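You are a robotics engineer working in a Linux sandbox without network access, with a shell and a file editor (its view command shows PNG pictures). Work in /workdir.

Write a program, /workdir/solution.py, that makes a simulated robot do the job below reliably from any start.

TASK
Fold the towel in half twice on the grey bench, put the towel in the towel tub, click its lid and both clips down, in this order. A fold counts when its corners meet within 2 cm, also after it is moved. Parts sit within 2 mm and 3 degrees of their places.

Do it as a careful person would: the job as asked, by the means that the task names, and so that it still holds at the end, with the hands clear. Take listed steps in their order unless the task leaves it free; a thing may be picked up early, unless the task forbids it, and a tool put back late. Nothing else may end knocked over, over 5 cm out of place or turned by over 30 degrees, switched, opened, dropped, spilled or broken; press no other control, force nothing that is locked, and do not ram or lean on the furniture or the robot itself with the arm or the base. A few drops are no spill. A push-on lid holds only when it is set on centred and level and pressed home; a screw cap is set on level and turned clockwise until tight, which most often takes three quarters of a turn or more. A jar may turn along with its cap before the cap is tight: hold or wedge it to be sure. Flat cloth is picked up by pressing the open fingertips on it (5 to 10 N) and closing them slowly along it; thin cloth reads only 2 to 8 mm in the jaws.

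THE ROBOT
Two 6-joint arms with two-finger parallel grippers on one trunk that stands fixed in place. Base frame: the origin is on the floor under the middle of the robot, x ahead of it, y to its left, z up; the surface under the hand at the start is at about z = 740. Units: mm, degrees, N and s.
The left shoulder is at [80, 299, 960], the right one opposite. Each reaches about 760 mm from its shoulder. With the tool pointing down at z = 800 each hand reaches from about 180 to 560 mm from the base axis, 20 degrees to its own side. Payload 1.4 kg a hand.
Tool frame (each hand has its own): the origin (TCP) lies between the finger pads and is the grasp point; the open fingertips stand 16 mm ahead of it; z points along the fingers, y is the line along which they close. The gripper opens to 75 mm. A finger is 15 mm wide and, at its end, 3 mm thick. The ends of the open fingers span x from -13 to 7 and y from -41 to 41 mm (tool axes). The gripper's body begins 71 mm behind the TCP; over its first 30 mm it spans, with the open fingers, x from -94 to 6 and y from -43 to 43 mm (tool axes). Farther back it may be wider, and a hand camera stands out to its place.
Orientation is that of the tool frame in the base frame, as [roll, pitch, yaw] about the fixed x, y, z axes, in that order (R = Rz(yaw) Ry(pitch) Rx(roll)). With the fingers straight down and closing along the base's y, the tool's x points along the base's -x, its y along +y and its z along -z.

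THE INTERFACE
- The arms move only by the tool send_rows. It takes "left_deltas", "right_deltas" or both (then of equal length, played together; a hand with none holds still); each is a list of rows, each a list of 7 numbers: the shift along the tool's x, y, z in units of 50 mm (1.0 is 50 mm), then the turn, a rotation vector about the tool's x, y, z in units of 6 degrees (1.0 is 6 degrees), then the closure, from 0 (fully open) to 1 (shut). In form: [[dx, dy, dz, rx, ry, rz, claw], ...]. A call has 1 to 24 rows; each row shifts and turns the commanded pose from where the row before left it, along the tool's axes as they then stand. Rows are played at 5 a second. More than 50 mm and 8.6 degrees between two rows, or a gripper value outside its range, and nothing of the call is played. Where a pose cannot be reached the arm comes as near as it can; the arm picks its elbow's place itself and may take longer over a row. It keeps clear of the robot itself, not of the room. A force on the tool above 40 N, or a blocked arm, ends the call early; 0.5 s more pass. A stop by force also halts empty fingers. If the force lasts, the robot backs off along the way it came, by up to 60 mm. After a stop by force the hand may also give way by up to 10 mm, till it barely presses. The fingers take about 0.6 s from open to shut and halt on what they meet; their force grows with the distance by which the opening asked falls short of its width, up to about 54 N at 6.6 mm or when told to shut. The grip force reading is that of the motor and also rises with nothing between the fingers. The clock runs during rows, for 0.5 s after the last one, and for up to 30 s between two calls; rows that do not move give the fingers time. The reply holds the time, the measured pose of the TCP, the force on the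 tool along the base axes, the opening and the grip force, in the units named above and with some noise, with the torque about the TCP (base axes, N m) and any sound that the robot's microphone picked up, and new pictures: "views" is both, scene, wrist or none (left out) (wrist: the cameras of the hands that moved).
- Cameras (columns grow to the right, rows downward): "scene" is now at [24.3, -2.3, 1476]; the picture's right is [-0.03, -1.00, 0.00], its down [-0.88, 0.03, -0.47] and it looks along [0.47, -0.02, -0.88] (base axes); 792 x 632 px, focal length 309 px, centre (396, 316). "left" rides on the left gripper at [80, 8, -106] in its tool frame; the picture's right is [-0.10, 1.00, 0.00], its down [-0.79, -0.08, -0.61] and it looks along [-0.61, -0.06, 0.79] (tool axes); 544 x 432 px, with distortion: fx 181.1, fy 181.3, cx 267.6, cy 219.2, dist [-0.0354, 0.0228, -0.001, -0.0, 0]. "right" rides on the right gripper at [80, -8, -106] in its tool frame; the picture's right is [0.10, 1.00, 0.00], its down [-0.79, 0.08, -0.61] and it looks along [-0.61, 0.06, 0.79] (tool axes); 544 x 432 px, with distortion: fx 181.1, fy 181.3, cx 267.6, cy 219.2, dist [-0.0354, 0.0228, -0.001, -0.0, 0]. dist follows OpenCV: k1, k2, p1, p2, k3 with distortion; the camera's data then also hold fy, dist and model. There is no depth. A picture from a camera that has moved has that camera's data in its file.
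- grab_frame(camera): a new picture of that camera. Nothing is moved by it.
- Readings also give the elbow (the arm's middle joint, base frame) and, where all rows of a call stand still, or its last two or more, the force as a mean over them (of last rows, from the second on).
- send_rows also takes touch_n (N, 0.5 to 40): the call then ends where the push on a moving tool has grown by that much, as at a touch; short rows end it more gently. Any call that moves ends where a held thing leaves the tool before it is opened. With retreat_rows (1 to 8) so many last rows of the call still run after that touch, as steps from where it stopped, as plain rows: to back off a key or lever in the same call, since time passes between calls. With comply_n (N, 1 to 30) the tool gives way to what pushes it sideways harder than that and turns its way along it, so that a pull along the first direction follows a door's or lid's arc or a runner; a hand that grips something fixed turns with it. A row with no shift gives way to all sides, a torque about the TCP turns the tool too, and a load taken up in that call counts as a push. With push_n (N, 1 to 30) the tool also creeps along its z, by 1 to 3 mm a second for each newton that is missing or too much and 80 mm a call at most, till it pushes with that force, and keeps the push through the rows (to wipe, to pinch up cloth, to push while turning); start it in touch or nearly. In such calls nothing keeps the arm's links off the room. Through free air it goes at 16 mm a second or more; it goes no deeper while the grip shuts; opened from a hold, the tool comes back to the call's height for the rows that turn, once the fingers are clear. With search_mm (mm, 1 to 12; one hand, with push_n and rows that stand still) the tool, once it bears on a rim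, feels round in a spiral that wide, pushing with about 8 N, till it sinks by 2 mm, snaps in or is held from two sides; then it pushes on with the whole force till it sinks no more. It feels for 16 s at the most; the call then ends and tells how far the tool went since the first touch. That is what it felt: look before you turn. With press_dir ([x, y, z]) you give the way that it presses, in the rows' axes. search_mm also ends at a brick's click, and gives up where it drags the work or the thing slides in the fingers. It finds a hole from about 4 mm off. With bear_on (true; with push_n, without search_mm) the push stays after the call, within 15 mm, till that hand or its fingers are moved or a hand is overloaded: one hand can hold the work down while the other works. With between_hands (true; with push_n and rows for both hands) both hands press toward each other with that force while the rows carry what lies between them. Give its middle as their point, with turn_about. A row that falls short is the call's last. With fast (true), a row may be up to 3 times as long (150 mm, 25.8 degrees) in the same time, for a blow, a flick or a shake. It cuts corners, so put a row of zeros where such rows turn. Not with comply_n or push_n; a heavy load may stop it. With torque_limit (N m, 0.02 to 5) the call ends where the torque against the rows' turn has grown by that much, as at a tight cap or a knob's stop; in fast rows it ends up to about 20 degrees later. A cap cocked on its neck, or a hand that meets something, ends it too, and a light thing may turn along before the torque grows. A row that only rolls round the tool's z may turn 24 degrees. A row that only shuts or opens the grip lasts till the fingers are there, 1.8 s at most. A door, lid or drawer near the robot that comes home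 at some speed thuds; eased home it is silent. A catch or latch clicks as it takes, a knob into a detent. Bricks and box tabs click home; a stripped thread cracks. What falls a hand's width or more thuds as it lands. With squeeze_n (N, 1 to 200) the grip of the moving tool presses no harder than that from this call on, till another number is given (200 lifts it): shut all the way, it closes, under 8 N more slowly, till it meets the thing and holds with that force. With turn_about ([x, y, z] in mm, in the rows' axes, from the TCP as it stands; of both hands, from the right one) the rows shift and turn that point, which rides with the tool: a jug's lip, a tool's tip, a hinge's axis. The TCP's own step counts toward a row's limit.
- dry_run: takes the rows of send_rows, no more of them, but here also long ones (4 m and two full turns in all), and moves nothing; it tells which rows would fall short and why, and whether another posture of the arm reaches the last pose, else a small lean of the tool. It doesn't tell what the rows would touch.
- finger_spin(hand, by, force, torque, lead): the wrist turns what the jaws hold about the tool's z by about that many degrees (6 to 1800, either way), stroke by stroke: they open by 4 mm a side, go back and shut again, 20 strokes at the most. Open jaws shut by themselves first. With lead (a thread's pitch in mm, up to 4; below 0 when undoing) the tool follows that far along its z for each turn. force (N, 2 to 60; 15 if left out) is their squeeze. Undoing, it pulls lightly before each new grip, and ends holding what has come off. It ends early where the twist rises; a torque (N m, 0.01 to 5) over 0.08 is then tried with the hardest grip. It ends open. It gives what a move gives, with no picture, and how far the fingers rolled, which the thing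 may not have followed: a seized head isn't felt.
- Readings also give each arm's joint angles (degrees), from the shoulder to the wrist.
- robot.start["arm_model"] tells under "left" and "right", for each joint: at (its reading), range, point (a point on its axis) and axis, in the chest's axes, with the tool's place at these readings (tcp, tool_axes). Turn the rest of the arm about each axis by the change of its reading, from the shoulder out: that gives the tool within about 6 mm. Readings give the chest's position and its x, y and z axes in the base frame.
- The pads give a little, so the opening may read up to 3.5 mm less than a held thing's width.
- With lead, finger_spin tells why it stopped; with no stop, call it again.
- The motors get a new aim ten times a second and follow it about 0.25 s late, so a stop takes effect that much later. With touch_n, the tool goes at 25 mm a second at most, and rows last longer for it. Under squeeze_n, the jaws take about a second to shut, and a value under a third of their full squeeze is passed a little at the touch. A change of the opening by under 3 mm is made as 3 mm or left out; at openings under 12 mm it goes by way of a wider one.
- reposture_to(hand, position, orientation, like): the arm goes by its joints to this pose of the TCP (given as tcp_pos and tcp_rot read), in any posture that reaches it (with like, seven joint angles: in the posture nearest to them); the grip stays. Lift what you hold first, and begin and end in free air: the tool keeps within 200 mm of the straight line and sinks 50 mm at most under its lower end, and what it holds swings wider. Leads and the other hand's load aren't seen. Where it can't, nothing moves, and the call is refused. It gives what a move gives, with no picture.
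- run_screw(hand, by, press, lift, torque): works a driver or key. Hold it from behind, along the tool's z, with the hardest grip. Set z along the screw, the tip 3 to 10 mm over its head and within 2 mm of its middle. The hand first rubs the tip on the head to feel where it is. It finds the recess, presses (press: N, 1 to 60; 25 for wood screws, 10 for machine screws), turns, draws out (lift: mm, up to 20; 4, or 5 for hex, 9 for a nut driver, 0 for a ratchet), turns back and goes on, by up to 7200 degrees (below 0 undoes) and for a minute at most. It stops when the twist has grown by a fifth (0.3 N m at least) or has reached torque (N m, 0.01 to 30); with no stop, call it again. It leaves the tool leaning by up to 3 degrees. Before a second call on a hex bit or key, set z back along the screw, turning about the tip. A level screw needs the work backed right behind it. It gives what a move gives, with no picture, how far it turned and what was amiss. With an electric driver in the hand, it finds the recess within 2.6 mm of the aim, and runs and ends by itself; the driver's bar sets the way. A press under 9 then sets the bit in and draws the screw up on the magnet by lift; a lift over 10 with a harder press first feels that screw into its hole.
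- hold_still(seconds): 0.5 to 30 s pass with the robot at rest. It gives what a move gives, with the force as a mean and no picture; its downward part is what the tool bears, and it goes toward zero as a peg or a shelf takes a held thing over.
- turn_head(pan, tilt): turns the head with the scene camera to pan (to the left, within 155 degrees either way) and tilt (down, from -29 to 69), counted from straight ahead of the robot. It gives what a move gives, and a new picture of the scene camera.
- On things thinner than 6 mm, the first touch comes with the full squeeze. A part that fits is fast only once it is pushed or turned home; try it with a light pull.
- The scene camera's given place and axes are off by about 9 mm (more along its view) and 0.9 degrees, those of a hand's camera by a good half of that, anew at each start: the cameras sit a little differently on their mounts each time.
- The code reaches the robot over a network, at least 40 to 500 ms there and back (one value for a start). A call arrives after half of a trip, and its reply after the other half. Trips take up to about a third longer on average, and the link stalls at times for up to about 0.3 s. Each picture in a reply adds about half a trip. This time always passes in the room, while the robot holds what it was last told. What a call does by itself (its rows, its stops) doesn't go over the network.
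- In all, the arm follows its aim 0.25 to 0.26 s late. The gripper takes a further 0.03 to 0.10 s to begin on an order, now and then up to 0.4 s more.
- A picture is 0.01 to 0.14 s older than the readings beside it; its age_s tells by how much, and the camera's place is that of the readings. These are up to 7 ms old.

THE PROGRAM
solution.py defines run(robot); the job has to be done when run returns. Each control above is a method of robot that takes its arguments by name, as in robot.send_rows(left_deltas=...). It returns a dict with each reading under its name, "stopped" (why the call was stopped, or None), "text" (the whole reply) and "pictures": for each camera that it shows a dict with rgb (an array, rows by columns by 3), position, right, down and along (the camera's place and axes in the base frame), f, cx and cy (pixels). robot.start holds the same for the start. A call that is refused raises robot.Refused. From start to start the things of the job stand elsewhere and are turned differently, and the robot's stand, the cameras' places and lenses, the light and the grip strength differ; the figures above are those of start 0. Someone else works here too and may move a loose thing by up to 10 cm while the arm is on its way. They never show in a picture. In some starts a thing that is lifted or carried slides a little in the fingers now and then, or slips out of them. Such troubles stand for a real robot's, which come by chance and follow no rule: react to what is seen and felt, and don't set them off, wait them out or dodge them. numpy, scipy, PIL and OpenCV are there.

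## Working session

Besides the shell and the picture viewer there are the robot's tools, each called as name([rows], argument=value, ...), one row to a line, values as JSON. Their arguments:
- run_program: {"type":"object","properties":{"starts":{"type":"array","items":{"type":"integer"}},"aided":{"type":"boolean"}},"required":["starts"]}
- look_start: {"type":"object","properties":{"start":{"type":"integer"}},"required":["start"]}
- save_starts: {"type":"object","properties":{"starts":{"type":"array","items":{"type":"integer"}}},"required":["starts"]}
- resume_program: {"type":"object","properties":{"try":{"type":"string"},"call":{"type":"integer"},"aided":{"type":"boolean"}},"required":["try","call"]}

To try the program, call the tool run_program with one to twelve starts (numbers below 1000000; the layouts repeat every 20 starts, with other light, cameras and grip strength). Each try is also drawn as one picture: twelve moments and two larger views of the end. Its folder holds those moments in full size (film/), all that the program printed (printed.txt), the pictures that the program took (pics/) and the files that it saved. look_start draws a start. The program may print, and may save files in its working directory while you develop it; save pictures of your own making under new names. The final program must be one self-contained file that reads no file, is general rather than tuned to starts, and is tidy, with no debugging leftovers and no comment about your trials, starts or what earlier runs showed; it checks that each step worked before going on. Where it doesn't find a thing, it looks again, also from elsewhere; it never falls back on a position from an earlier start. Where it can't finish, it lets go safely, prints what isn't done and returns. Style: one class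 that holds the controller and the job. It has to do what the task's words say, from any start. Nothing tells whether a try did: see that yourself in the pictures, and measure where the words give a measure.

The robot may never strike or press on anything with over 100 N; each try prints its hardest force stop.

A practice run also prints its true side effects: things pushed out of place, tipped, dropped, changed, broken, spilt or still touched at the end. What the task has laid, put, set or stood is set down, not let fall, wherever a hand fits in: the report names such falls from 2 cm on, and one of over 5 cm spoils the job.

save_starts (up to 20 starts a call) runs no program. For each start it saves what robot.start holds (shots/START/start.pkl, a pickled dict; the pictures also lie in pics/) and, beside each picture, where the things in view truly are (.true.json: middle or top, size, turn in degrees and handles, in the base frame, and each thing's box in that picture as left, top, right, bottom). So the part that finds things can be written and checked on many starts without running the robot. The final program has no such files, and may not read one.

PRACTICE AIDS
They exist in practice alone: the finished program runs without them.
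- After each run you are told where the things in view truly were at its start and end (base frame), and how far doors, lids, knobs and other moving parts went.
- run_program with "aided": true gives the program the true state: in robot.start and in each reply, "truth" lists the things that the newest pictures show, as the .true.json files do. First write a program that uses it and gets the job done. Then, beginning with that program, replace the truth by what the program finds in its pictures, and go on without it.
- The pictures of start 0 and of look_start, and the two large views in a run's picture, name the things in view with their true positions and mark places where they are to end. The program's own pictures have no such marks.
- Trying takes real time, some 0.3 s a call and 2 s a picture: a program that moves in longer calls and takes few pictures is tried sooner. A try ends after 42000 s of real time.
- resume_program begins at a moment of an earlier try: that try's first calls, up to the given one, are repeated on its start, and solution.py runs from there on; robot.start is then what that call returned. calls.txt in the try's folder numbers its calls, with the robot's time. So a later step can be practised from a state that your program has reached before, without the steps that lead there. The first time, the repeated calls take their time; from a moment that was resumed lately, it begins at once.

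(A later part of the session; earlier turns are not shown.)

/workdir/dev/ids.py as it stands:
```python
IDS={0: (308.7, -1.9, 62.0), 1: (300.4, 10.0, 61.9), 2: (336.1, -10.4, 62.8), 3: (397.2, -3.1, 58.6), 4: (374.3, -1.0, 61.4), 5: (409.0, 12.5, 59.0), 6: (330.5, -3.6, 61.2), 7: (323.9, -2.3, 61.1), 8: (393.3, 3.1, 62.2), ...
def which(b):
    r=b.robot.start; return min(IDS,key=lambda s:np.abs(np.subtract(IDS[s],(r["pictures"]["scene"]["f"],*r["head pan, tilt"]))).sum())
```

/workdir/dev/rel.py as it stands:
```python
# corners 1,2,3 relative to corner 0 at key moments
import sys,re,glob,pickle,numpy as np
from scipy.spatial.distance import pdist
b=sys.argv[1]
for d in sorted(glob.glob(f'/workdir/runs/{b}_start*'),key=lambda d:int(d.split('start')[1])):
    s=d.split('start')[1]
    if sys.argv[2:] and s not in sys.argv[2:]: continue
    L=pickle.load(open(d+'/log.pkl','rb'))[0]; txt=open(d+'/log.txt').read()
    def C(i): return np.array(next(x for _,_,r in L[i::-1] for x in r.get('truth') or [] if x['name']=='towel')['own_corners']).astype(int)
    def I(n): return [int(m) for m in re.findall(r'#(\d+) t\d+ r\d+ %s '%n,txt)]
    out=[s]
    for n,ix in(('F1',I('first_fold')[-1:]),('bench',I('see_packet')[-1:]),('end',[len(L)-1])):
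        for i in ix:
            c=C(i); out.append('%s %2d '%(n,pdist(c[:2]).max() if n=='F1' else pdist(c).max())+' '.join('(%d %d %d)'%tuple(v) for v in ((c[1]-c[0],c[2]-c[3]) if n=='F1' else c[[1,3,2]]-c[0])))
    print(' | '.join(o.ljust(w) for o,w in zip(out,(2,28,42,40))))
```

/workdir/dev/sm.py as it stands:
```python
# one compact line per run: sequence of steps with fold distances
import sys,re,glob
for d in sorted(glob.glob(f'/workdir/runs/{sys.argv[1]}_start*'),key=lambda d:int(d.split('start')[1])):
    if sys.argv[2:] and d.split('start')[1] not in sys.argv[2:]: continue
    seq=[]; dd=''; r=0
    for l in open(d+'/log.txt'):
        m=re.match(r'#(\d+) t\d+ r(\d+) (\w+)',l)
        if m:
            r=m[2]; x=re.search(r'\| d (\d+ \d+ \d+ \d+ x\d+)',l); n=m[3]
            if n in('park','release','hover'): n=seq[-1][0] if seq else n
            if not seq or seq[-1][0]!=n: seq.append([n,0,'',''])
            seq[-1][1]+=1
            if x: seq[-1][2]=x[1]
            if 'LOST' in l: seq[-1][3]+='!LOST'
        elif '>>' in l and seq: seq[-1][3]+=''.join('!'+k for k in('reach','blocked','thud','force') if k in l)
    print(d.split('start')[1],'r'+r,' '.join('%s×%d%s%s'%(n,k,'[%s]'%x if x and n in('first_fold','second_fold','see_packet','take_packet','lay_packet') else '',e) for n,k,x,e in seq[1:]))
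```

run_program(starts=[93,81,84,86,88,89,91,92,94,95,98,105], aided=true)

```text
start 93: the program ran to its end; ended at 280 s after 116 calls; force stops 0; side effects: none; picture: runs/029_start93/film.png
truly, at the start (base frame, mm): towel middle [405.0, -31.0, 742.0], its own corners [[252.0, -199.0, 743.0], [532.0, -215.0, 741.0], [564.0, 135.0, 741.0], [270.0, 153.0, 741.0]], 94% lying open; grey bench top [519.0, 400.0, 740.0], turned -90.0 degrees; towel tub top [643.0, 328.0, 744.0], turned -7.0 degrees; towel tub middle [643.0, 328.0, 769.0], turned -7.0 degrees; blue tub lid middle [387.0, 296.0, 758.0], turned -92.0 degrees; right tub clip middle [382.0, 163.0, 754.0], turned to 99.9 degrees (shut 0.0, open 100.0); left tub clip middle [392.0, 428.0, 754.0], turned to 99.9 degrees (shut 0.0, open 100.0); crumpled t-shirt middle [422.0, 595.0, 770.0], its own corners (two of the hem, then the upper outer ends) [[345.0, 615.0, 742.0], [411.0, 566.0, 744.0], [410.0, 509.0, 741.0], [367.0, 684.0, 741.0]], the middle of its top edge [521.0, 570.0, 749.0], 18% lying open
truly, at the end (base frame, mm): grey bench top [519.0, 400.0, 740.0], turned -90.0 degrees; towel tub middle [625.0, 330.0, 769.0], turned -6.0 degrees; blue tub lid middle [625.0, 330.0, 808.0], turned -6.0 degrees; crumpled t-shirt middle [422.0, 595.0, 770.0], its own corners (two of the hem, then the upper outer ends) [[345.0, 615.0, 742.0], [411.0, 566.0, 744.0], [410.0, 509.0, 741.0], [367.0, 684.0, 741.0]], the middle of its top edge [521.0, 570.0, 749.0], 18% lying open; left tub clip middle [506.0, 343.0, 785.0], turned to -0.0 degrees (shut 0.0, open 100.0); folded orange t-shirt middle [422.0, 885.0, 771.0], turned -89.0 degrees; folded orange t-shirt middle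 [431.0, 878.0, 750.0], turned -91.0 degrees
truly, parts that move: right tub clip turns from 0 (shut) to 100 (open) degrees: 99.9 at the start, -0 to 99.9 on the way, -0 at the end; left tub clip turns from 0 (shut) to 100 (open) degrees: 99.9 at the start, -0 to 99.9 on the way, -0 at the end; mailer front wall turns from 90 (shut) to 0 (open) degrees: 0 at the start, 0 to 0 on the way, 0 at the end
The towel lies folded in the tub, and the lid and both clips are down.

start 81: the program ran to its end; ended at 262 s after 120 calls; force stops 0; side effects: none; picture: runs/029_start81/film.png
truly, at the start (base frame, mm): towel middle [389.0, -105.0, 742.0], its own corners [[247.0, -282.0, 743.0], [527.0, -281.0, 741.0], [538.0, 70.0, 741.0], [243.0, 71.0, 741.0]], 95% lying open; grey bench top [469.0, 350.0, 740.0], turned -90.0 degrees; towel tub top [600.0, 241.0, 744.0], turned -95.0 degrees; towel tub middle [600.0, 241.0, 769.0], turned -95.0 degrees; blue tub lid middle [337.0, 254.0, 758.0], turned -92.0 degrees; right tub clip middle [333.0, 121.0, 754.0], turned to 99.9 degrees (shut 0.0, open 100.0); left tub clip middle [340.0, 386.0, 754.0], turned to 99.9 degrees (shut 0.0, open 100.0); crumpled t-shirt middle [372.0, 545.0, 770.0], its own corners (two of the hem, then the upper outer ends) [[295.0, 565.0, 742.0], [361.0, 516.0, 744.0], [360.0, 459.0, 741.0], [317.0, 634.0, 741.0]], the middle of its top edge [471.0, 520.0, 749.0], 18% lying open
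truly, at the end (base frame, mm): grey bench top [469.0, 350.0, 740.0], turned -90.0 degrees; towel tub middle [595.0, 234.0, 769.0], turned -95.0 degrees; blue tub lid middle [595.0, 234.0, 808.0], turned -95.0 degrees; crumpled t-shirt middle [372.0, 545.0, 770.0], its own corners (two of the hem, then the upper outer ends) [[295.0, 565.0, 742.0], [361.0, 516.0, 744.0], [360.0, 459.0, 741.0], [317.0, 634.0, 741.0]], the middle of its top edge [471.0, 520.0, 749.0], 18% lying open; folded orange t-shirt middle [372.0, 835.0, 771.0], turned -89.0 degrees; folded orange t-shirt middle [381.0, 828.0, 750.0], turned -91.0 degrees; left tub clip middle [605.0, 354.0, 785.0], turned to -0.0 degrees (shut 0.0, open 100.0)
truly, parts that move: right tub clip turns from 0 (shut) to 100 (open) degrees: 99.9 at the start, -0 to 99.9 on the way, -0 at the end; left tub clip turns from 0 (shut) to 100 (open) degrees: 99.9 at the start, -0 to 99.9 on the way, -0 at the end
The towel lies folded in the tub, and the lid and both clips are down.

start 84: the program ran to its end; ended at 300 s after 112 calls; force stops 0; side effects: none; picture: runs/029_start84/film.png
truly, at the start (base frame, mm): towel middle [389.0, -155.0, 742.0], its own corners [[247.0, -332.0, 743.0], [527.0, -331.0, 741.0], [538.0, 20.0, 741.0], [243.0, 21.0, 741.0]], 95% lying open; grey bench top [469.0, 300.0, 740.0], turned -90.0 degrees; towel tub top [599.0, 161.0, 744.0], turned 96.0 degrees; towel tub middle [599.0, 161.0, 769.0], turned 96.0 degrees; blue tub lid middle [336.0, 170.0, 758.0], turned -86.0 degrees; right tub clip middle [345.0, 38.0, 754.0], turned to 99.9 degrees (shut 0.0, open 100.0); left tub clip middle [328.0, 303.0, 754.0], turned to 99.9 degrees (shut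 0.0, open 100.0); crumpled t-shirt middle [372.0, 495.0, 770.0], its own corners (two of the hem, then the upper outer ends) [[295.0, 515.0, 742.0], [361.0, 466.0, 744.0], [360.0, 409.0, 741.0], [317.0, 584.0, 741.0]], the middle of its top edge [471.0, 470.0, 749.0], 18% lying open
truly, at the end (base frame, mm): grey bench top [469.0, 300.0, 740.0], turned -90.0 degrees; towel tub middle [588.0, 160.0, 769.0], turned 97.0 degrees; blue tub lid middle [588.0, 160.0, 808.0], turned -83.0 degrees; crumpled t-shirt middle [372.0, 495.0, 770.0], its own corners (two of the hem, then the upper outer ends) [[295.0, 515.0, 742.0], [361.0, 466.0, 744.0], [360.0, 409.0, 741.0], [317.0, 584.0, 741.0]], the middle of its top edge [471.0, 470.0, 749.0], 18% lying open; folded orange t-shirt middle [372.0, 785.0, 771.0], turned -89.0 degrees; folded orange t-shirt middle [381.0, 778.0, 750.0], turned -91.0 degrees
truly, parts that move: right tub clip turns from 0 (shut) to 100 (open) degrees: 99.9 at the start, -0 to 99.9 on the way, -0 at the end; left tub clip turns from 0 (shut) to 100 (open) degrees: 99.9 at the start, -0 to 99.9 on the way, -0 at the end
The towel lies folded in the tub, and the lid and both clips are down.

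start 86: the program ran to its end; ended at 258 s after 113 calls; force stops 0; side effects: none; picture: runs/029_start86/film.png
truly, at the start (base frame, mm): towel middle [389.0, -155.0, 742.0], its own corners [[247.0, -332.0, 743.0], [527.0, -331.0, 741.0], [538.0, 20.0, 741.0], [243.0, 21.0, 741.0]], 95% lying open; grey bench top [469.0, 300.0, 740.0], turned -90.0 degrees; towel tub top [614.0, 160.0, 744.0], turned 168.0 degrees; towel tub middle [614.0, 160.0, 769.0], turned 168.0 degrees; blue tub lid middle [332.0, 173.0, 758.0], turned -92.0 degrees; right tub clip middle [327.0, 40.0, 754.0], turned to 99.9 degrees (shut 0.0, open 100.0); left tub clip middle [337.0, 305.0, 754.0], turned to 99.9 degrees (shut 0.0, open 100.0); crumpled t-shirt middle [372.0, 495.0, 770.0], its own corners (two of the hem, then the upper outer ends) [[295.0, 515.0, 742.0], [361.0, 466.0, 744.0], [360.0, 409.0, 741.0], [317.0, 584.0, 741.0]], the middle of its top edge [471.0, 470.0, 749.0], 18% lying open
truly, at the end (base frame, mm): grey bench top [469.0, 300.0, 740.0], turned -90.0 degrees; towel tub middle [605.0, 155.0, 769.0], turned 167.0 degrees; blue tub lid middle [605.0, 155.0, 808.0], turned -13.0 degrees; crumpled t-shirt middle [372.0, 495.0, 770.0], its own corners (two of the hem, then the upper outer ends) [[295.0, 515.0, 742.0], [361.0, 466.0, 744.0], [360.0, 409.0, 741.0], [317.0, 584.0, 741.0]], the middle of its top edge [471.0, 470.0, 749.0], 18% lying open; folded orange t-shirt middle [372.0, 785.0, 771.0], turned -89.0 degrees; folded orange t-shirt middle [381.0, 778.0, 750.0], turned -91.0 degrees
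truly, parts that move: right tub clip turns from 0 (shut) to 100 (open) degrees: 99.9 at the start, -0 to 99.9 on the way, -0 at the end; left tub clip turns from 0 (shut) to 100 (open) degrees: 99.9 at the start, -0 to 99.9 on the way, -0 at the end
The towel lies folded in the tub, and the lid and both clips are down.

start 88: the program ran to its end; ended at 302 s after 112 calls; force stops 0; side effects: none; picture: runs/029_start88/film.png
truly, at the start (base frame, mm): towel middle [413.0, -111.0, 742.0], its own corners [[268.0, -286.0, 743.0], [549.0, -289.0, 741.0], [564.0, 62.0, 741.0], [269.0, 67.0, 741.0]], 94% lying open; grey bench top [469.0, 300.0, 740.0], turned -90.0 degrees; towel tub top [602.0, 266.0, 744.0], turned -3.0 degrees; towel tub middle [602.0, 266.0, 769.0], turned -3.0 degrees; blue tub lid middle [335.0, 210.0, 758.0], turned -97.0 degrees; right tub clip middle [319.0, 79.0, 754.0], turned to 99.9 degrees (shut 0.0, open 100.0); left tub clip middle [351.0, 342.0, 754.0], turned to 99.9 degrees (shut 0.0, open 100.0); crumpled t-shirt middle [372.0, 495.0, 770.0], its own corners (two of the hem, then the upper outer ends) [[295.0, 515.0, 742.0], [361.0, 466.0, 744.0], [360.0, 409.0, 741.0], [317.0, 584.0, 741.0]], the middle of its top edge [471.0, 470.0, 749.0], 18% lying open
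truly, at the end (base frame, mm): grey bench top [469.0, 300.0, 740.0], turned -90.0 degrees; towel tub middle [589.0, 263.0, 769.0], turned -2.0 degrees; blue tub lid middle [589.0, 263.0, 808.0], turned -2.0 degrees; crumpled t-shirt middle [372.0, 495.0, 770.0], its own corners (two of the hem, then the upper outer ends) [[295.0, 515.0, 742.0], [361.0, 466.0, 744.0], [360.0, 409.0, 741.0], [317.0, 584.0, 741.0]], the middle of its top edge [471.0, 470.0, 749.0], 18% lying open; folded orange t-shirt middle [372.0, 785.0, 771.0], turned -89.0 degrees; folded orange t-shirt middle [381.0, 778.0, 750.0], turned -91.0 degrees; left tub clip middle [469.0, 268.0, 785.0], turned to -0.0 degrees (shut 0.0, open 100.0)
truly, parts that move: right tub clip turns from 0 (shut) to 100 (open) degrees: 99.9 at the start, -0 to 99.9 on the way, -0 at the end; left tub clip turns from 0 (shut) to 100 (open) degrees: 99.9 at the start, -0 to 99.9 on the way, -0 at the end
The towel lies folded in the tub, and the lid and both clips are down.

start 89: the program ran to its end; ended at 333 s after 148 calls; force stops 0; side effects: none; picture: runs/029_start89/film.png
truly, at the start (base frame, mm): towel middle [477.0, -39.0, 742.0], its own corners [[327.0, -210.0, 743.0], [607.0, -221.0, 741.0], [634.0, 129.0, 741.0], [339.0, 143.0, 741.0]], 94% lying open; grey bench top [519.0, 400.0, 740.0], turned -90.0 degrees; towel tub top [657.0, 331.0, 744.0], turned -100.0 degrees; towel tub middle [657.0, 331.0, 769.0], turned -100.0 degrees; blue tub lid middle [384.0, 353.0, 758.0], turned -88.0 degrees; right tub clip middle [388.0, 221.0, 754.0], turned to 99.9 degrees (shut 0.0, open 100.0); left tub clip middle [380.0, 486.0, 754.0], turned to 99.9 degrees (shut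 0.0, open 100.0); crumpled t-shirt middle [422.0, 595.0, 770.0], its own corners (two of the hem, then the upper outer ends) [[345.0, 615.0, 742.0], [411.0, 566.0, 744.0], [410.0, 509.0, 741.0], [367.0, 684.0, 741.0]], the middle of its top edge [521.0, 570.0, 749.0], 18% lying open
truly, at the end (base frame, mm): grey bench top [519.0, 400.0, 740.0], turned -90.0 degrees; towel tub middle [660.0, 312.0, 769.0], turned -102.0 degrees; blue tub lid middle [660.0, 312.0, 808.0], turned -102.0 degrees; crumpled t-shirt middle [422.0, 595.0, 770.0], its own corners (two of the hem, then the upper outer ends) [[345.0, 615.0, 742.0], [411.0, 566.0, 744.0], [410.0, 509.0, 741.0], [367.0, 684.0, 741.0]], the middle of its top edge [521.0, 570.0, 749.0], 18% lying open; folded orange t-shirt middle [422.0, 885.0, 771.0], turned -89.0 degrees; folded orange t-shirt middle [431.0, 878.0, 750.0], turned -91.0 degrees
truly, parts that move: right tub clip turns from 0 (shut) to 100 (open) degrees: 99.9 at the start, -0 to 99.9 on the way, -0 at the end; left tub clip turns from 0 (shut) to 100 (open) degrees: 99.9 at the start, -0 to 99.9 on the way, -0 at the end; mailer front wall turns from 90 (shut) to 0 (open) degrees: 0 at the start, 0 to 0 on the way, 0 at the end
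The towel lies folded in the tub, and the lid and both clips are down.

start 91: the program ran to its end; ended at 293 s after 114 calls; force stops 0; side effects: none; picture: runs/029_start91/film.png
truly, at the start (base frame, mm): towel middle [461.0, -158.0, 742.0], its own corners [[324.0, -340.0, 743.0], [605.0, -330.0, 741.0], [604.0, 22.0, 741.0], [309.0, 13.0, 741.0]], 94% lying open; grey bench top [519.0, 300.0, 740.0], turned -90.0 degrees; towel tub top [653.0, 190.0, 744.0], turned -9.0 degrees; towel tub middle [653.0, 190.0, 769.0], turned -9.0 degrees; blue tub lid middle [387.0, 178.0, 758.0], turned -91.0 degrees; right tub clip middle [384.0, 46.0, 754.0], turned to 99.9 degrees (shut 0.0, open 100.0); crumpled t-shirt middle [422.0, 495.0, 770.0], its own corners (two of the hem, then the upper outer ends) [[345.0, 515.0, 742.0], [411.0, 466.0, 744.0], [410.0, 409.0, 741.0], [367.0, 584.0, 741.0]], the middle of its top edge [521.0, 470.0, 749.0], 18% lying open; left tub clip middle [389.0, 311.0, 754.0], turned to 99.9 degrees (shut 0.0, open 100.0); folded orange t-shirt middle [422.0, 785.0, 771.0], turned -89.0 degrees; folded orange t-shirt middle [431.0, 778.0, 750.0], turned -91.0 degrees
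truly, at the end (base frame, mm): grey bench top [519.0, 300.0, 740.0], turned -90.0 degrees; towel tub middle [645.0, 174.0, 769.0], turned -9.0 degrees; blue tub lid middle [645.0, 174.0, 808.0], turned -9.0 degrees; crumpled t-shirt middle [422.0, 495.0, 770.0], its own corners (two of the hem, then the upper outer ends) [[345.0, 515.0, 742.0], [411.0, 466.0, 744.0], [410.0, 409.0, 741.0], [367.0, 584.0, 741.0]], the middle of its top edge [521.0, 470.0, 749.0], 18% lying open; folded orange t-shirt middle [422.0, 785.0, 771.0], turned -89.0 degrees; folded orange t-shirt middle [431.0, 778.0, 750.0], turned -91.0 degrees
truly, parts that move: right tub clip turns from 0 (shut) to 100 (open) degrees: 99.9 at the start, -0 to 99.9 on the way, -0 at the end; left tub clip turns from 0 (shut) to 100 (open) degrees: 99.9 at the start, -0 to 99.9 on the way, -0 at the end; mailer front wall turns from 90 (shut) to 0 (open) degrees: 0 at the start, 0 to 0 on the way, 0 at the end
The towel lies folded in the tub, and the lid and both clips are down.

start 92: the program ran to its end; ended at 337 s after 150 calls; force stops 0; side effects: none; picture: runs/029_start92/film.png
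truly, at the start (base frame, mm): towel middle [360.0, -105.0, 742.0], its own corners [[204.0, -270.0, 743.0], [483.0, -292.0, 741.0], [522.0, 57.0, 741.0], [228.0, 82.0, 741.0]], 94% lying open; grey bench top [469.0, 350.0, 740.0], turned -90.0 degrees; towel tub top [602.0, 313.0, 744.0], turned -81.0 degrees; towel tub middle [602.0, 313.0, 769.0], turned -81.0 degrees; blue tub lid middle [350.0, 229.0, 758.0], turned -92.0 degrees; left tub clip middle [355.0, 362.0, 754.0], turned to 99.9 degrees (shut 0.0, open 100.0); right tub clip middle [345.0, 97.0, 754.0], turned to 99.9 degrees (shut 0.0, open 100.0); crumpled t-shirt middle [372.0, 545.0, 770.0], its own corners (two of the hem, then the upper outer ends) [[295.0, 565.0, 742.0], [361.0, 516.0, 744.0], [360.0, 459.0, 741.0], [317.0, 634.0, 741.0]], the middle of its top edge [471.0, 520.0, 749.0], 18% lying open
truly, at the end (base frame, mm): grey bench top [469.0, 350.0, 740.0], turned -90.0 degrees; towel tub middle [584.0, 318.0, 769.0], turned -81.0 degrees; blue tub lid middle [584.0, 318.0, 808.0], turned -81.0 degrees; crumpled t-shirt middle [372.0, 545.0, 770.0], its own corners (two of the hem, then the upper outer ends) [[295.0, 565.0, 742.0], [361.0, 516.0, 744.0], [360.0, 459.0, 741.0], [317.0, 634.0, 741.0]], the middle of its top edge [471.0, 520.0, 749.0], 18% lying open; folded orange t-shirt middle [372.0, 835.0, 771.0], turned -89.0 degrees; folded orange t-shirt middle [381.0, 828.0, 750.0], turned -91.0 degrees; left tub clip middle [564.0, 437.0, 785.0], turned to -0.0 degrees (shut 0.0, open 100.0)
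truly, parts that move: left tub clip turns from 0 (shut) to 100 (open) degrees: 99.9 at the start, -0 to 99.9 on the way, -0 at the end; right tub clip turns from 0 (shut) to 100 (open) degrees: 99.9 at the start, -0 to 99.9 on the way, -0 at the end
The towel lies folded in the tub, and the lid and both clips are down.

start 94: the program ran to its end; ended at 266 s after 114 calls; force stops 0; side effects: none; picture: runs/029_start94/film.png
truly, at the start (base frame, mm): towel middle [414.0, -149.0, 742.0], its own corners [[266.0, -321.0, 743.0], [546.0, -330.0, 741.0], [569.0, 21.0, 741.0], [274.0, 32.0, 741.0]], 94% lying open; grey bench top [519.0, 300.0, 740.0], turned -90.0 degrees; towel tub top [643.0, 203.0, 744.0], turned -171.0 degrees; towel tub middle [643.0, 203.0, 769.0], turned -171.0 degrees; blue tub lid middle [380.0, 209.0, 758.0], turned -91.0 degrees; left tub clip middle [383.0, 341.0, 754.0], turned to 99.9 degrees (shut 0.0, open 100.0); right tub clip middle [378.0, 76.0, 754.0], turned to 99.9 degrees (shut 0.0, open 100.0); crumpled t-shirt middle [422.0, 495.0, 770.0], its own corners (two of the hem, then the upper outer ends) [[345.0, 515.0, 742.0], [411.0, 466.0, 744.0], [410.0, 409.0, 741.0], [367.0, 584.0, 741.0]], the middle of its top edge [521.0, 470.0, 749.0], 18% lying open
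truly, at the end (base frame, mm): grey bench top [519.0, 300.0, 740.0], turned -90.0 degrees; towel tub middle [631.0, 200.0, 769.0], turned -171.0 degrees; blue tub lid middle [631.0, 200.0, 808.0], turned 10.0 degrees; crumpled t-shirt middle [422.0, 495.0, 770.0], its own corners (two of the hem, then the upper outer ends) [[345.0, 515.0, 742.0], [411.0, 466.0, 744.0], [410.0, 409.0, 741.0], [367.0, 584.0, 741.0]], the middle of its top edge [521.0, 470.0, 749.0], 18% lying open; folded orange t-shirt middle [422.0, 785.0, 771.0], turned -89.0 degrees; folded orange t-shirt middle [431.0, 778.0, 750.0], turned -91.0 degrees
truly, parts that move: left tub clip turns from 0 (shut) to 100 (open) degrees: 99.9 at the start, -0 to 99.9 on the way, -0 at the end; right tub clip turns from 0 (shut) to 100 (open) degrees: 99.9 at the start, -0 to 99.9 on the way, -0 at the end; mailer front wall turns from 90 (shut) to 0 (open) degrees: 0 at the start, 0 to 0 on the way, 0 at the end
The towel lies folded in the tub, and the lid and both clips are down.

start 95: the program ran to its end; ended at 279 s after 121 calls; force stops 0; side effects: none; picture: runs/029_start95/film.png
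truly, at the start (base frame, mm): towel middle [518.0, -155.0, 742.0], its own corners [[375.0, -332.0, 743.0], [656.0, -332.0, 741.0], [667.0, 20.0, 741.0], [372.0, 21.0, 741.0]], 94% lying open; grey bench top [569.0, 300.0, 740.0], turned -90.0 degrees; towel tub top [696.0, 251.0, 744.0], turned 6.0 degrees; towel tub middle [696.0, 251.0, 769.0], turned 6.0 degrees; blue tub lid middle [429.0, 185.0, 758.0], turned -84.0 degrees; right tub clip middle [442.0, 53.0, 754.0], turned to 99.9 degrees (shut 0.0, open 100.0); crumpled t-shirt middle [472.0, 495.0, 770.0], its own corners (two of the hem, then the upper outer ends) [[395.0, 515.0, 742.0], [461.0, 466.0, 744.0], [460.0, 409.0, 741.0], [417.0, 584.0, 741.0]], the middle of its top edge [571.0, 470.0, 749.0], 18% lying open; left tub clip middle [416.0, 316.0, 754.0], turned to 99.9 degrees (shut 0.0, open 100.0)
truly, at the end (base frame, mm): grey bench top [569.0, 300.0, 740.0], turned -90.0 degrees; towel tub middle [684.0, 246.0, 769.0], turned 6.0 degrees; blue tub lid middle [684.0, 246.0, 808.0], turned 6.0 degrees; crumpled t-shirt middle [472.0, 495.0, 770.0], its own corners (two of the hem, then the upper outer ends) [[395.0, 515.0, 742.0], [461.0, 466.0, 744.0], [460.0, 409.0, 741.0], [417.0, 584.0, 741.0]], the middle of its top edge [571.0, 470.0, 749.0], 18% lying open; folded orange t-shirt middle [472.0, 785.0, 771.0], turned -89.0 degrees; folded orange t-shirt middle [481.0, 778.0, 750.0], turned -91.0 degrees
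truly, parts that move: right tub clip turns from 0 (shut) to 100 (open) degrees: 99.9 at the start, -0 to 99.9 on the way, -0 at the end; left tub clip turns from 0 (shut) to 100 (open) degrees: 99.9 at the start, -0 to 99.9 on the way, -0 at the end; mailer right front ear turns from 90 (shut) to 0 (open) degrees: -0 at the start, -0 to -0 on the way, -0 at the end; mailer front wall turns from 90 (shut) to 0 (open) degrees: 0 at the start, 0 to 0 on the way, 0 at the end
The towel lies folded in the tub, and the lid and both clips are down.

start 98: the program ran to its end; ended at 263 s after 114 calls; force stops 0; side effects: none; picture: runs/029_start98/film.png
truly, at the start (base frame, mm): towel middle [460.0, -4.0, 742.0], its own corners [[305.0, -170.0, 743.0], [585.0, -190.0, 741.0], [621.0, 160.0, 741.0], [327.0, 182.0, 741.0]], 94% lying open; grey bench top [519.0, 450.0, 740.0], turned -90.0 degrees; towel tub top [646.0, 409.0, 744.0], turned -101.0 degrees; towel tub middle [646.0, 409.0, 769.0], turned -101.0 degrees; blue tub lid middle [390.0, 349.0, 758.0], turned -89.0 degrees; left tub clip middle [388.0, 482.0, 754.0], turned to 99.9 degrees (shut 0.0, open 100.0); crumpled t-shirt middle [422.0, 645.0, 770.0], its own corners (two of the hem, then the upper outer ends) [[345.0, 665.0, 742.0], [411.0, 616.0, 744.0], [410.0, 559.0, 741.0], [367.0, 734.0, 741.0]], the middle of its top edge [521.0, 620.0, 749.0], 18% lying open; right tub clip middle [392.0, 216.0, 754.0], turned to 99.9 degrees (shut 0.0, open 100.0)
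truly, at the end (base frame, mm): grey bench top [519.0, 450.0, 740.0], turned -90.0 degrees; towel tub middle [647.0, 398.0, 769.0], turned -101.0 degrees; blue tub lid middle [647.0, 398.0, 808.0], turned -101.0 degrees; crumpled t-shirt middle [422.0, 645.0, 770.0], its own corners (two of the hem, then the upper outer ends) [[345.0, 665.0, 742.0], [411.0, 616.0, 744.0], [410.0, 559.0, 741.0], [367.0, 734.0, 741.0]], the middle of its top edge [521.0, 620.0, 749.0], 18% lying open
truly, parts that move: left tub clip turns from 0 (shut) to 100 (open) degrees: 99.9 at the start, -0 to 99.9 on the way, -0 at the end; right tub clip turns from 0 (shut) to 100 (open) degrees: 99.9 at the start, -0 to 99.9 on the way, -0 at the end; mailer front wall turns from 90 (shut) to 0 (open) degrees: 0 at the start, 0 to 0 on the way, 0 at the end
The towel lies folded in the tub, and the lid and both clips are down.

start 105: the program ran to its end; ended at 307 s after 113 calls; force stops 0; side effects: none; picture: runs/029_start105/film.png
truly, at the start (base frame, mm): towel middle [407.0, -41.0, 742.0], its own corners [[253.0, -208.0, 743.0], [532.0, -227.0, 741.0], [568.0, 123.0, 741.0], [273.0, 145.0, 741.0]], 94% lying open; grey bench top [519.0, 400.0, 740.0], turned -90.0 degrees; towel tub top [672.0, 378.0, 744.0], turned -8.0 degrees; towel tub middle [672.0, 378.0, 769.0], turned -8.0 degrees; blue tub lid middle [380.0, 329.0, 758.0], turned -95.0 degrees; right tub clip middle [369.0, 197.0, 754.0], turned to 99.9 degrees (shut 0.0, open 100.0); left tub clip middle [391.0, 461.0, 754.0], turned to 99.9 degrees (shut 0.0, open 100.0); crumpled t-shirt middle [422.0, 595.0, 770.0], its own corners (two of the hem, then the upper outer ends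) [[345.0, 615.0, 742.0], [411.0, 566.0, 744.0], [410.0, 509.0, 741.0], [367.0, 684.0, 741.0]], the middle of its top edge [521.0, 570.0, 749.0], 18% lying open
truly, at the end (base frame, mm): grey bench top [519.0, 400.0, 740.0], turned -90.0 degrees; towel tub middle [661.0, 375.0, 769.0], turned -9.0 degrees; blue tub lid middle [661.0, 375.0, 808.0], turned -9.0 degrees; crumpled t-shirt middle [422.0, 595.0, 770.0], its own corners (two of the hem, then the upper outer ends) [[345.0, 615.0, 742.0], [411.0, 566.0, 744.0], [410.0, 509.0, 741.0], [367.0, 684.0, 741.0]], the middle of its top edge [521.0, 570.0, 749.0], 18% lying open; left tub clip middle [542.0, 393.0, 785.0], turned to -0.0 degrees (shut 0.0, open 100.0); folded orange t-shirt middle [422.0, 885.0, 771.0], turned -89.0 degrees; folded orange t-shirt middle [431.0, 878.0, 750.0], turned -91.0 degrees
truly, parts that move: right tub clip turns from 0 (shut) to 100 (open) degrees: 99.9 at the start, -0 to 99.9 on the way, -0 at the end; left tub clip turns from 0 (shut) to 100 (open) degrees: 99.9 at the start, -0 to 99.9 on the way, -0 at the end; mailer front wall turns from 90 (shut) to 0 (open) degrees: 0 at the start, 0 to 0 on the way, 0 at the end
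The towel lies folded in the tub, and the lid and both clips are down.
```

```bash
cd /workdir/dev; python3 rel.py 029; python3 f2.py 029; python3 sm.py 029
```

```text
81 | F1  8 (6 2 -5) (7 4 -1)      | bench 19 (6 3 -4) (4 -2 2) (10 6 15)       | end 11 (4 3 -5) (1 6 0) (7 9 1)         
84 | F1  5 (2 2 -5) (5 3 -1)      | bench 17 (3 3 -4) (-1 -2 2) (3 4 13)       | end  7 (2 2 -4) (-2 1 1) (1 4 3)        
86 | F1  7 (6 1 -5) (6 3 -1)      | bench 17 (5 2 -5) (4 0 3) (6 6 12)         | end 11 (8 -1 3) (2 7 -1) (2 6 -3)       
88 | F1  6 (3 3 -5) (6 4 -1)      | bench 13 (3 3 -4) (6 -3 1) (9 3 8)         | end 11 (3 -2 3) (5 9 0) (6 6 -2)        
89 | F1  5 (4 0 -4) (7 1 0)       | bench 26 (5 2 -2) (-3 -14 -2) (-5 4 17)    | end 19 (8 -3 -2) (-3 -9 3) (-8 7 4)     
91 | F1  8 (4 5 -5) (5 5 -1)      | bench 13 (3 5 -4) (3 0 3) (6 5 9)          | end 13 (4 -5 3) (0 7 -1) (1 5 -3)       
92 | F1  7 (4 3 -5) (5 3 -1)      | bench  9 (4 2 -5) (5 -4 0) (9 0 3)         | end 13 (3 3 -3) (5 6 2) (9 9 3)         
93 | F1  5 (4 1 -4) (5 3 -1)      | bench 18 (3 2 -5) (12 -5 2) (15 2 9)       | end 18 (4 1 3) (10 16 0) (10 12 -2)     
94 | F1  7 (5 3 -4) (6 4 0)       | bench 17 (4 3 -5) (3 1 4) (7 8 11)         | end 11 (7 -1 3) (2 8 -2) (4 6 -3)       
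95 | F1  8 (6 5 -2) (7 3 0)       | bench 13 (6 4 -3) (7 -2 5) (9 5 8)         | end  9 (7 -2 4) (4 6 -1) (5 2 -3)       
98 | F1  7 (5 4 -4) (7 4 -1)      | bench 21 (5 4 -4) (4 -7 15) (6 2 17)       | end  8 (4 1 -3) (1 1 2) (2 7 3)         
105 | F1  7 (7 3 -1) (7 3 0)       | bench 11 (7 3 -2) (1 -1 5) (8 5 6)         | end 13 (10 -1 2) (3 10 -1) (6 7 -3)     
029 81 hem [19 15] x 72 moved [9 5 8] o 4.5 4.2 mid [27 28] end [25 23] [14 22] z 12 drag -30 res [ 6 -2] [10  4]
029 84 hem [20 17] x 83 moved [9 6 7] o 4.4 4.1 mid [33 33] end [26 23] [17 25] z 12 drag -14 res [ 5 -1] [ 3 -1]
029 86 hem [21 18] x 75 moved [8 5 6] o 4.5 4.2 mid [30 30] end [19 13] [ 8 15] z 15 drag -31 res [-9 -4] [7 4]
029 88 hem [17 13] x 78 moved [7 5 6] o 4.6 4.4 mid [32 33] end [23 21] [18 25] z 15 drag -5 res [ 4 -2] [10  6]
029 89 hem [12 11] x 76 moved [23 11 17] o 3.8 3.6 mid [27 41] end [31 35] [ 6 30] z 12 drag -33 res [  7 -15] [-1  0]
029 91 hem [13  8] x 80 moved [9 5 7] o 4.7 4.3 mid [26 26] end [19 15] [14 22] z 12 drag -36 res [4 0] [6 3]
029 92 hem [20 17] x 76 moved [10  8  9] o 4.4 4.4 mid [42 42] end [34 32] [18 24] z 13 drag -14 res [ 1 -5] [11  6]
029 93 hem [20 17] x 83 moved [8 7 7] o 4.4 4.2 mid [32 33] end [28 26] [26 33] z 14 drag -4 res [ 3 -6] [15 11]
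029 94 hem [17 13] x 75 moved [9 5 7] o 4.7 4.3 mid [29 30] end [23 20] [13 18] z 11 drag -32 res [8 1] [7 3]
029 95 hem [24 21] x 80 moved [7 5 7] o 4.3 4.3 mid [38 38] end [27 24] [11 13] z 15 drag -22 res [-12 -12] [10  8]
029 98 hem [16 12] x 79 moved [10  6  8] o 4.3 4.0 mid [31 32] end [25 18] [39 48] z 13 drag -25 res [-1 -8] [6 4]
029 105 hem [18 14] x 74 moved [10  7  9] o 3.9 3.9 mid [31 35] end [26 26] [28 30] z 14 drag -5 res [6 0] [9 1]
81 r2678 drag_towel×4 press×1 pinch×1 first_fold×3[8 8 356 358 x360] second_fold×1 pinch_hem×1 press×1 pinch×1 second_fold×3[7 16 4 19 x19] see_packet×2 take_tub×2 take_packet×5[8 10 13 24 x21] fetch_tub×3 lay_packet×4[6 5 6 8 x10] take_handle×2 set_lid×3!LOST take_handle×6 set_lid×6 slide_tub×2 close_clip×16 take_handle×2 slide_tub×3
84 r2894 drag_towel×4 press×1 pinch×1 first_fold×3[5 5 358 359 x361] second_fold×1 pinch_hem×1 press×1 pinch×1 second_fold×3[5 11 2 15 x12] see_packet×1 slide_packet×2 see_packet×2 take_tub×2 take_packet×5[5 15 14 31 x27] fetch_tub×3 lay_packet×4[4 4 3 7 x7] take_handle×2 set_lid×6 slide_tub×2 close_clip×18 take_handle×2 slide_tub×3
86 r2758 drag_towel×4 press×1 pinch×1 first_fold×3[7 6 356 358 x359] second_fold×1 pinch_hem×1 press×1 pinch×1 second_fold×3[7 19 6 29 x25] see_packet×1[7 19 10 31 x28] slide_packet×2 see_packet×2 take_tub×2 take_packet×5[8 4 4 11 x9] fetch_tub×3 lay_packet×4[8 2 6 11 x10] take_handle×2 set_lid×6 slide_tub×2 close_clip×18 take_handle×2 slide_tub×3
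88 r2910 drag_towel×4 press×1 pinch×1 first_fold×3[6 7 357 358 x361] second_fold×1 pinch_hem×1 press×1 pinch×1 second_fold×3[6 10 6 14 x12] see_packet×1 slide_packet×2 see_packet×2 take_tub×2 take_packet×5[7 7 26 33 x30] fetch_tub×3 lay_packet×4[5 4 11 10 x11] take_handle×2 set_lid×6 slide_tub×2 close_clip×16 take_handle×2 slide_tub×3
89 r3155 drag_towel×4 press×2 pinch×3 drag_towel×4 press×1 pinch×3 press×2 pinch×1 first_fold×3[5 7 356 357 x357] second_fold×1 pinch_hem×1 press×1 pinch×1 second_fold×3[5 23 15 17 x18] see_packet×1 slide_packet×2 see_packet×2 take_tub×6 take_packet×5[45 20 21 61 x63] fetch_tub×3 lay_packet×4[8 17 9 19 x13] take_handle×2 set_lid×6 slide_tub×2 close_clip×16 take_handle×2 slide_tub×3
91 r2821 drag_towel×4 press×2 pinch×1 first_fold×3[8 7 357 357 x362] second_fold×1 pinch_hem×1 press×1 pinch×1 second_fold×3[6 10 5 16 x14] see_packet×1 slide_packet×2 see_packet×2 take_tub×2 take_packet×5[7 7 27 36 x33] fetch_tub×3 lay_packet×4[7 2 6 11 x12] take_handle×2 set_lid×7 slide_tub×2 close_clip×16 take_handle×2 slide_tub×3
92 r3092 drag_towel×4 press×2 pinch×3 drag_towel×4 press×2 pinch×1 first_fold×3[7 5 356 356 x359] second_fold×1 pinch_hem×1 press×1 pinch×1 second_fold×3[6 11 7 14 x13] see_packet×1 slide_packet×2 see_packet×2 take_tub×2 take_packet×4[6 6 6 11 x10] see_packet×1 slide_packet×2 see_packet×1 take_packet×5[7 6 16 24 x21] fetch_tub×3 lay_packet×4[4 4 8 11 x12] take_handle×2 set_lid×7 slide_tub×2 close_clip×17 take_handle×6 slide_tub×3
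93 r2793 drag_towel×4 press×2 pinch×1 first_fold×3[5 5 356 358 x359] second_fold×1 pinch_hem×1 press×1 pinch×1 second_fold×3[5 14 12 20 x18] see_packet×1 slide_packet×2 see_packet×2 take_tub×2 take_packet×5[5 8 17 22 x21] fetch_tub×3 lay_packet×4[6 5 19 13 x17] take_handle×2 set_lid×7 slide_tub×2 close_clip×17 take_handle×2 slide_tub×3
94 r2520 drag_towel×4 press×1 pinch×1 first_fold×3[7 7 357 358 x361] second_fold×1 pinch_hem×1 press×1 pinch×1 second_fold×3[7 10 5 17 x15] see_packet×2 take_tub×2 take_packet×5[7 8 27 35 x33] fetch_tub×3 lay_packet×4[7 3 6 9 x10] take_handle×6 set_lid×6 slide_tub×2 close_clip×17 take_handle×2 slide_tub×3
95 r2682 drag_towel×4 press×2 pinch×1 first_fold×3[8 7 357 355 x360] second_fold×1 pinch_hem×1 press×1 pinch×1 second_fold×3[6 12 14 21 x22] see_packet×1[7 11 13 19 x21] slide_packet×2 see_packet×2 take_tub×2 take_packet×5[5 6 42 45 x46] fetch_tub×3 lay_packet×4[9 4 7 8 x10] take_handle×6 set_lid×6 slide_tub×2 close_clip×17 take_handle×2 slide_tub×3
98 r2672 drag_towel×4 press×1 pinch×1 first_fold×3[7 8 357 357 x361] second_fold×1 pinch_hem×1 press×1 pinch×1 second_fold×3[7 7 17 20 x22] see_packet×1 slide_packet×2 see_packet×2 take_tub×2 take_packet×5[8 10 31 39 x36] fetch_tub×3 lay_packet×4[5 5 2 8 x7] take_handle×2 set_lid×7 slide_tub×2 close_clip×17 take_handle×2 slide_tub×3
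105 r3027 drag_towel×4 press×1 pinch×1 first_fold×3[7 7 357 357 x360] second_fold×1 pinch_hem×1 press×1 pinch×1 second_fold×3[7 10 4 7 x11] see_packet×1 slide_packet×2 see_packet×2 take_tub×2 take_packet×5[8 7 13 13 x16] fetch_tub×3 lay_packet×4[9 4 9 9 x12] take_handle×2 set_lid×7 slide_tub×2 close_clip×16 take_handle×2 slide_tub×3
```

```bash
cd /workdir/dev; wc core.py job.py; cat mk.sh; ls /workdir /workdir/runs | tail -40
```

```text
  579  3682 28684 core.py
  652  4412 36475 job.py
 1231  8094 65159 total
cd /workdir/dev
if [ -z "$1" ]; then cat core.py job.py > ../solution.py; else cat core.py job.py dbg.py arm0.py ids.py $@ > ../solution.py; fi; python3 -m py_compile ../solution.py; date
026_start65
026_start70
026_start73
026_start76
027_start0
027_start1
027_start10
027_start13
027_start16
027_start19
027_start2
027_start4
027_start5
027_start6
027_start7
027_start8
028_start78
028_start79
028_start80
028_start82
028_start83
028_start85
028_start87
028_start90
028_start93
028_start96
028_start97
028_start99
029_start105
029_start81
029_start84
029_start86
029_start88
029_start89
029_start91
029_start92
029_start93
029_start94
029_start95
029_start98
```

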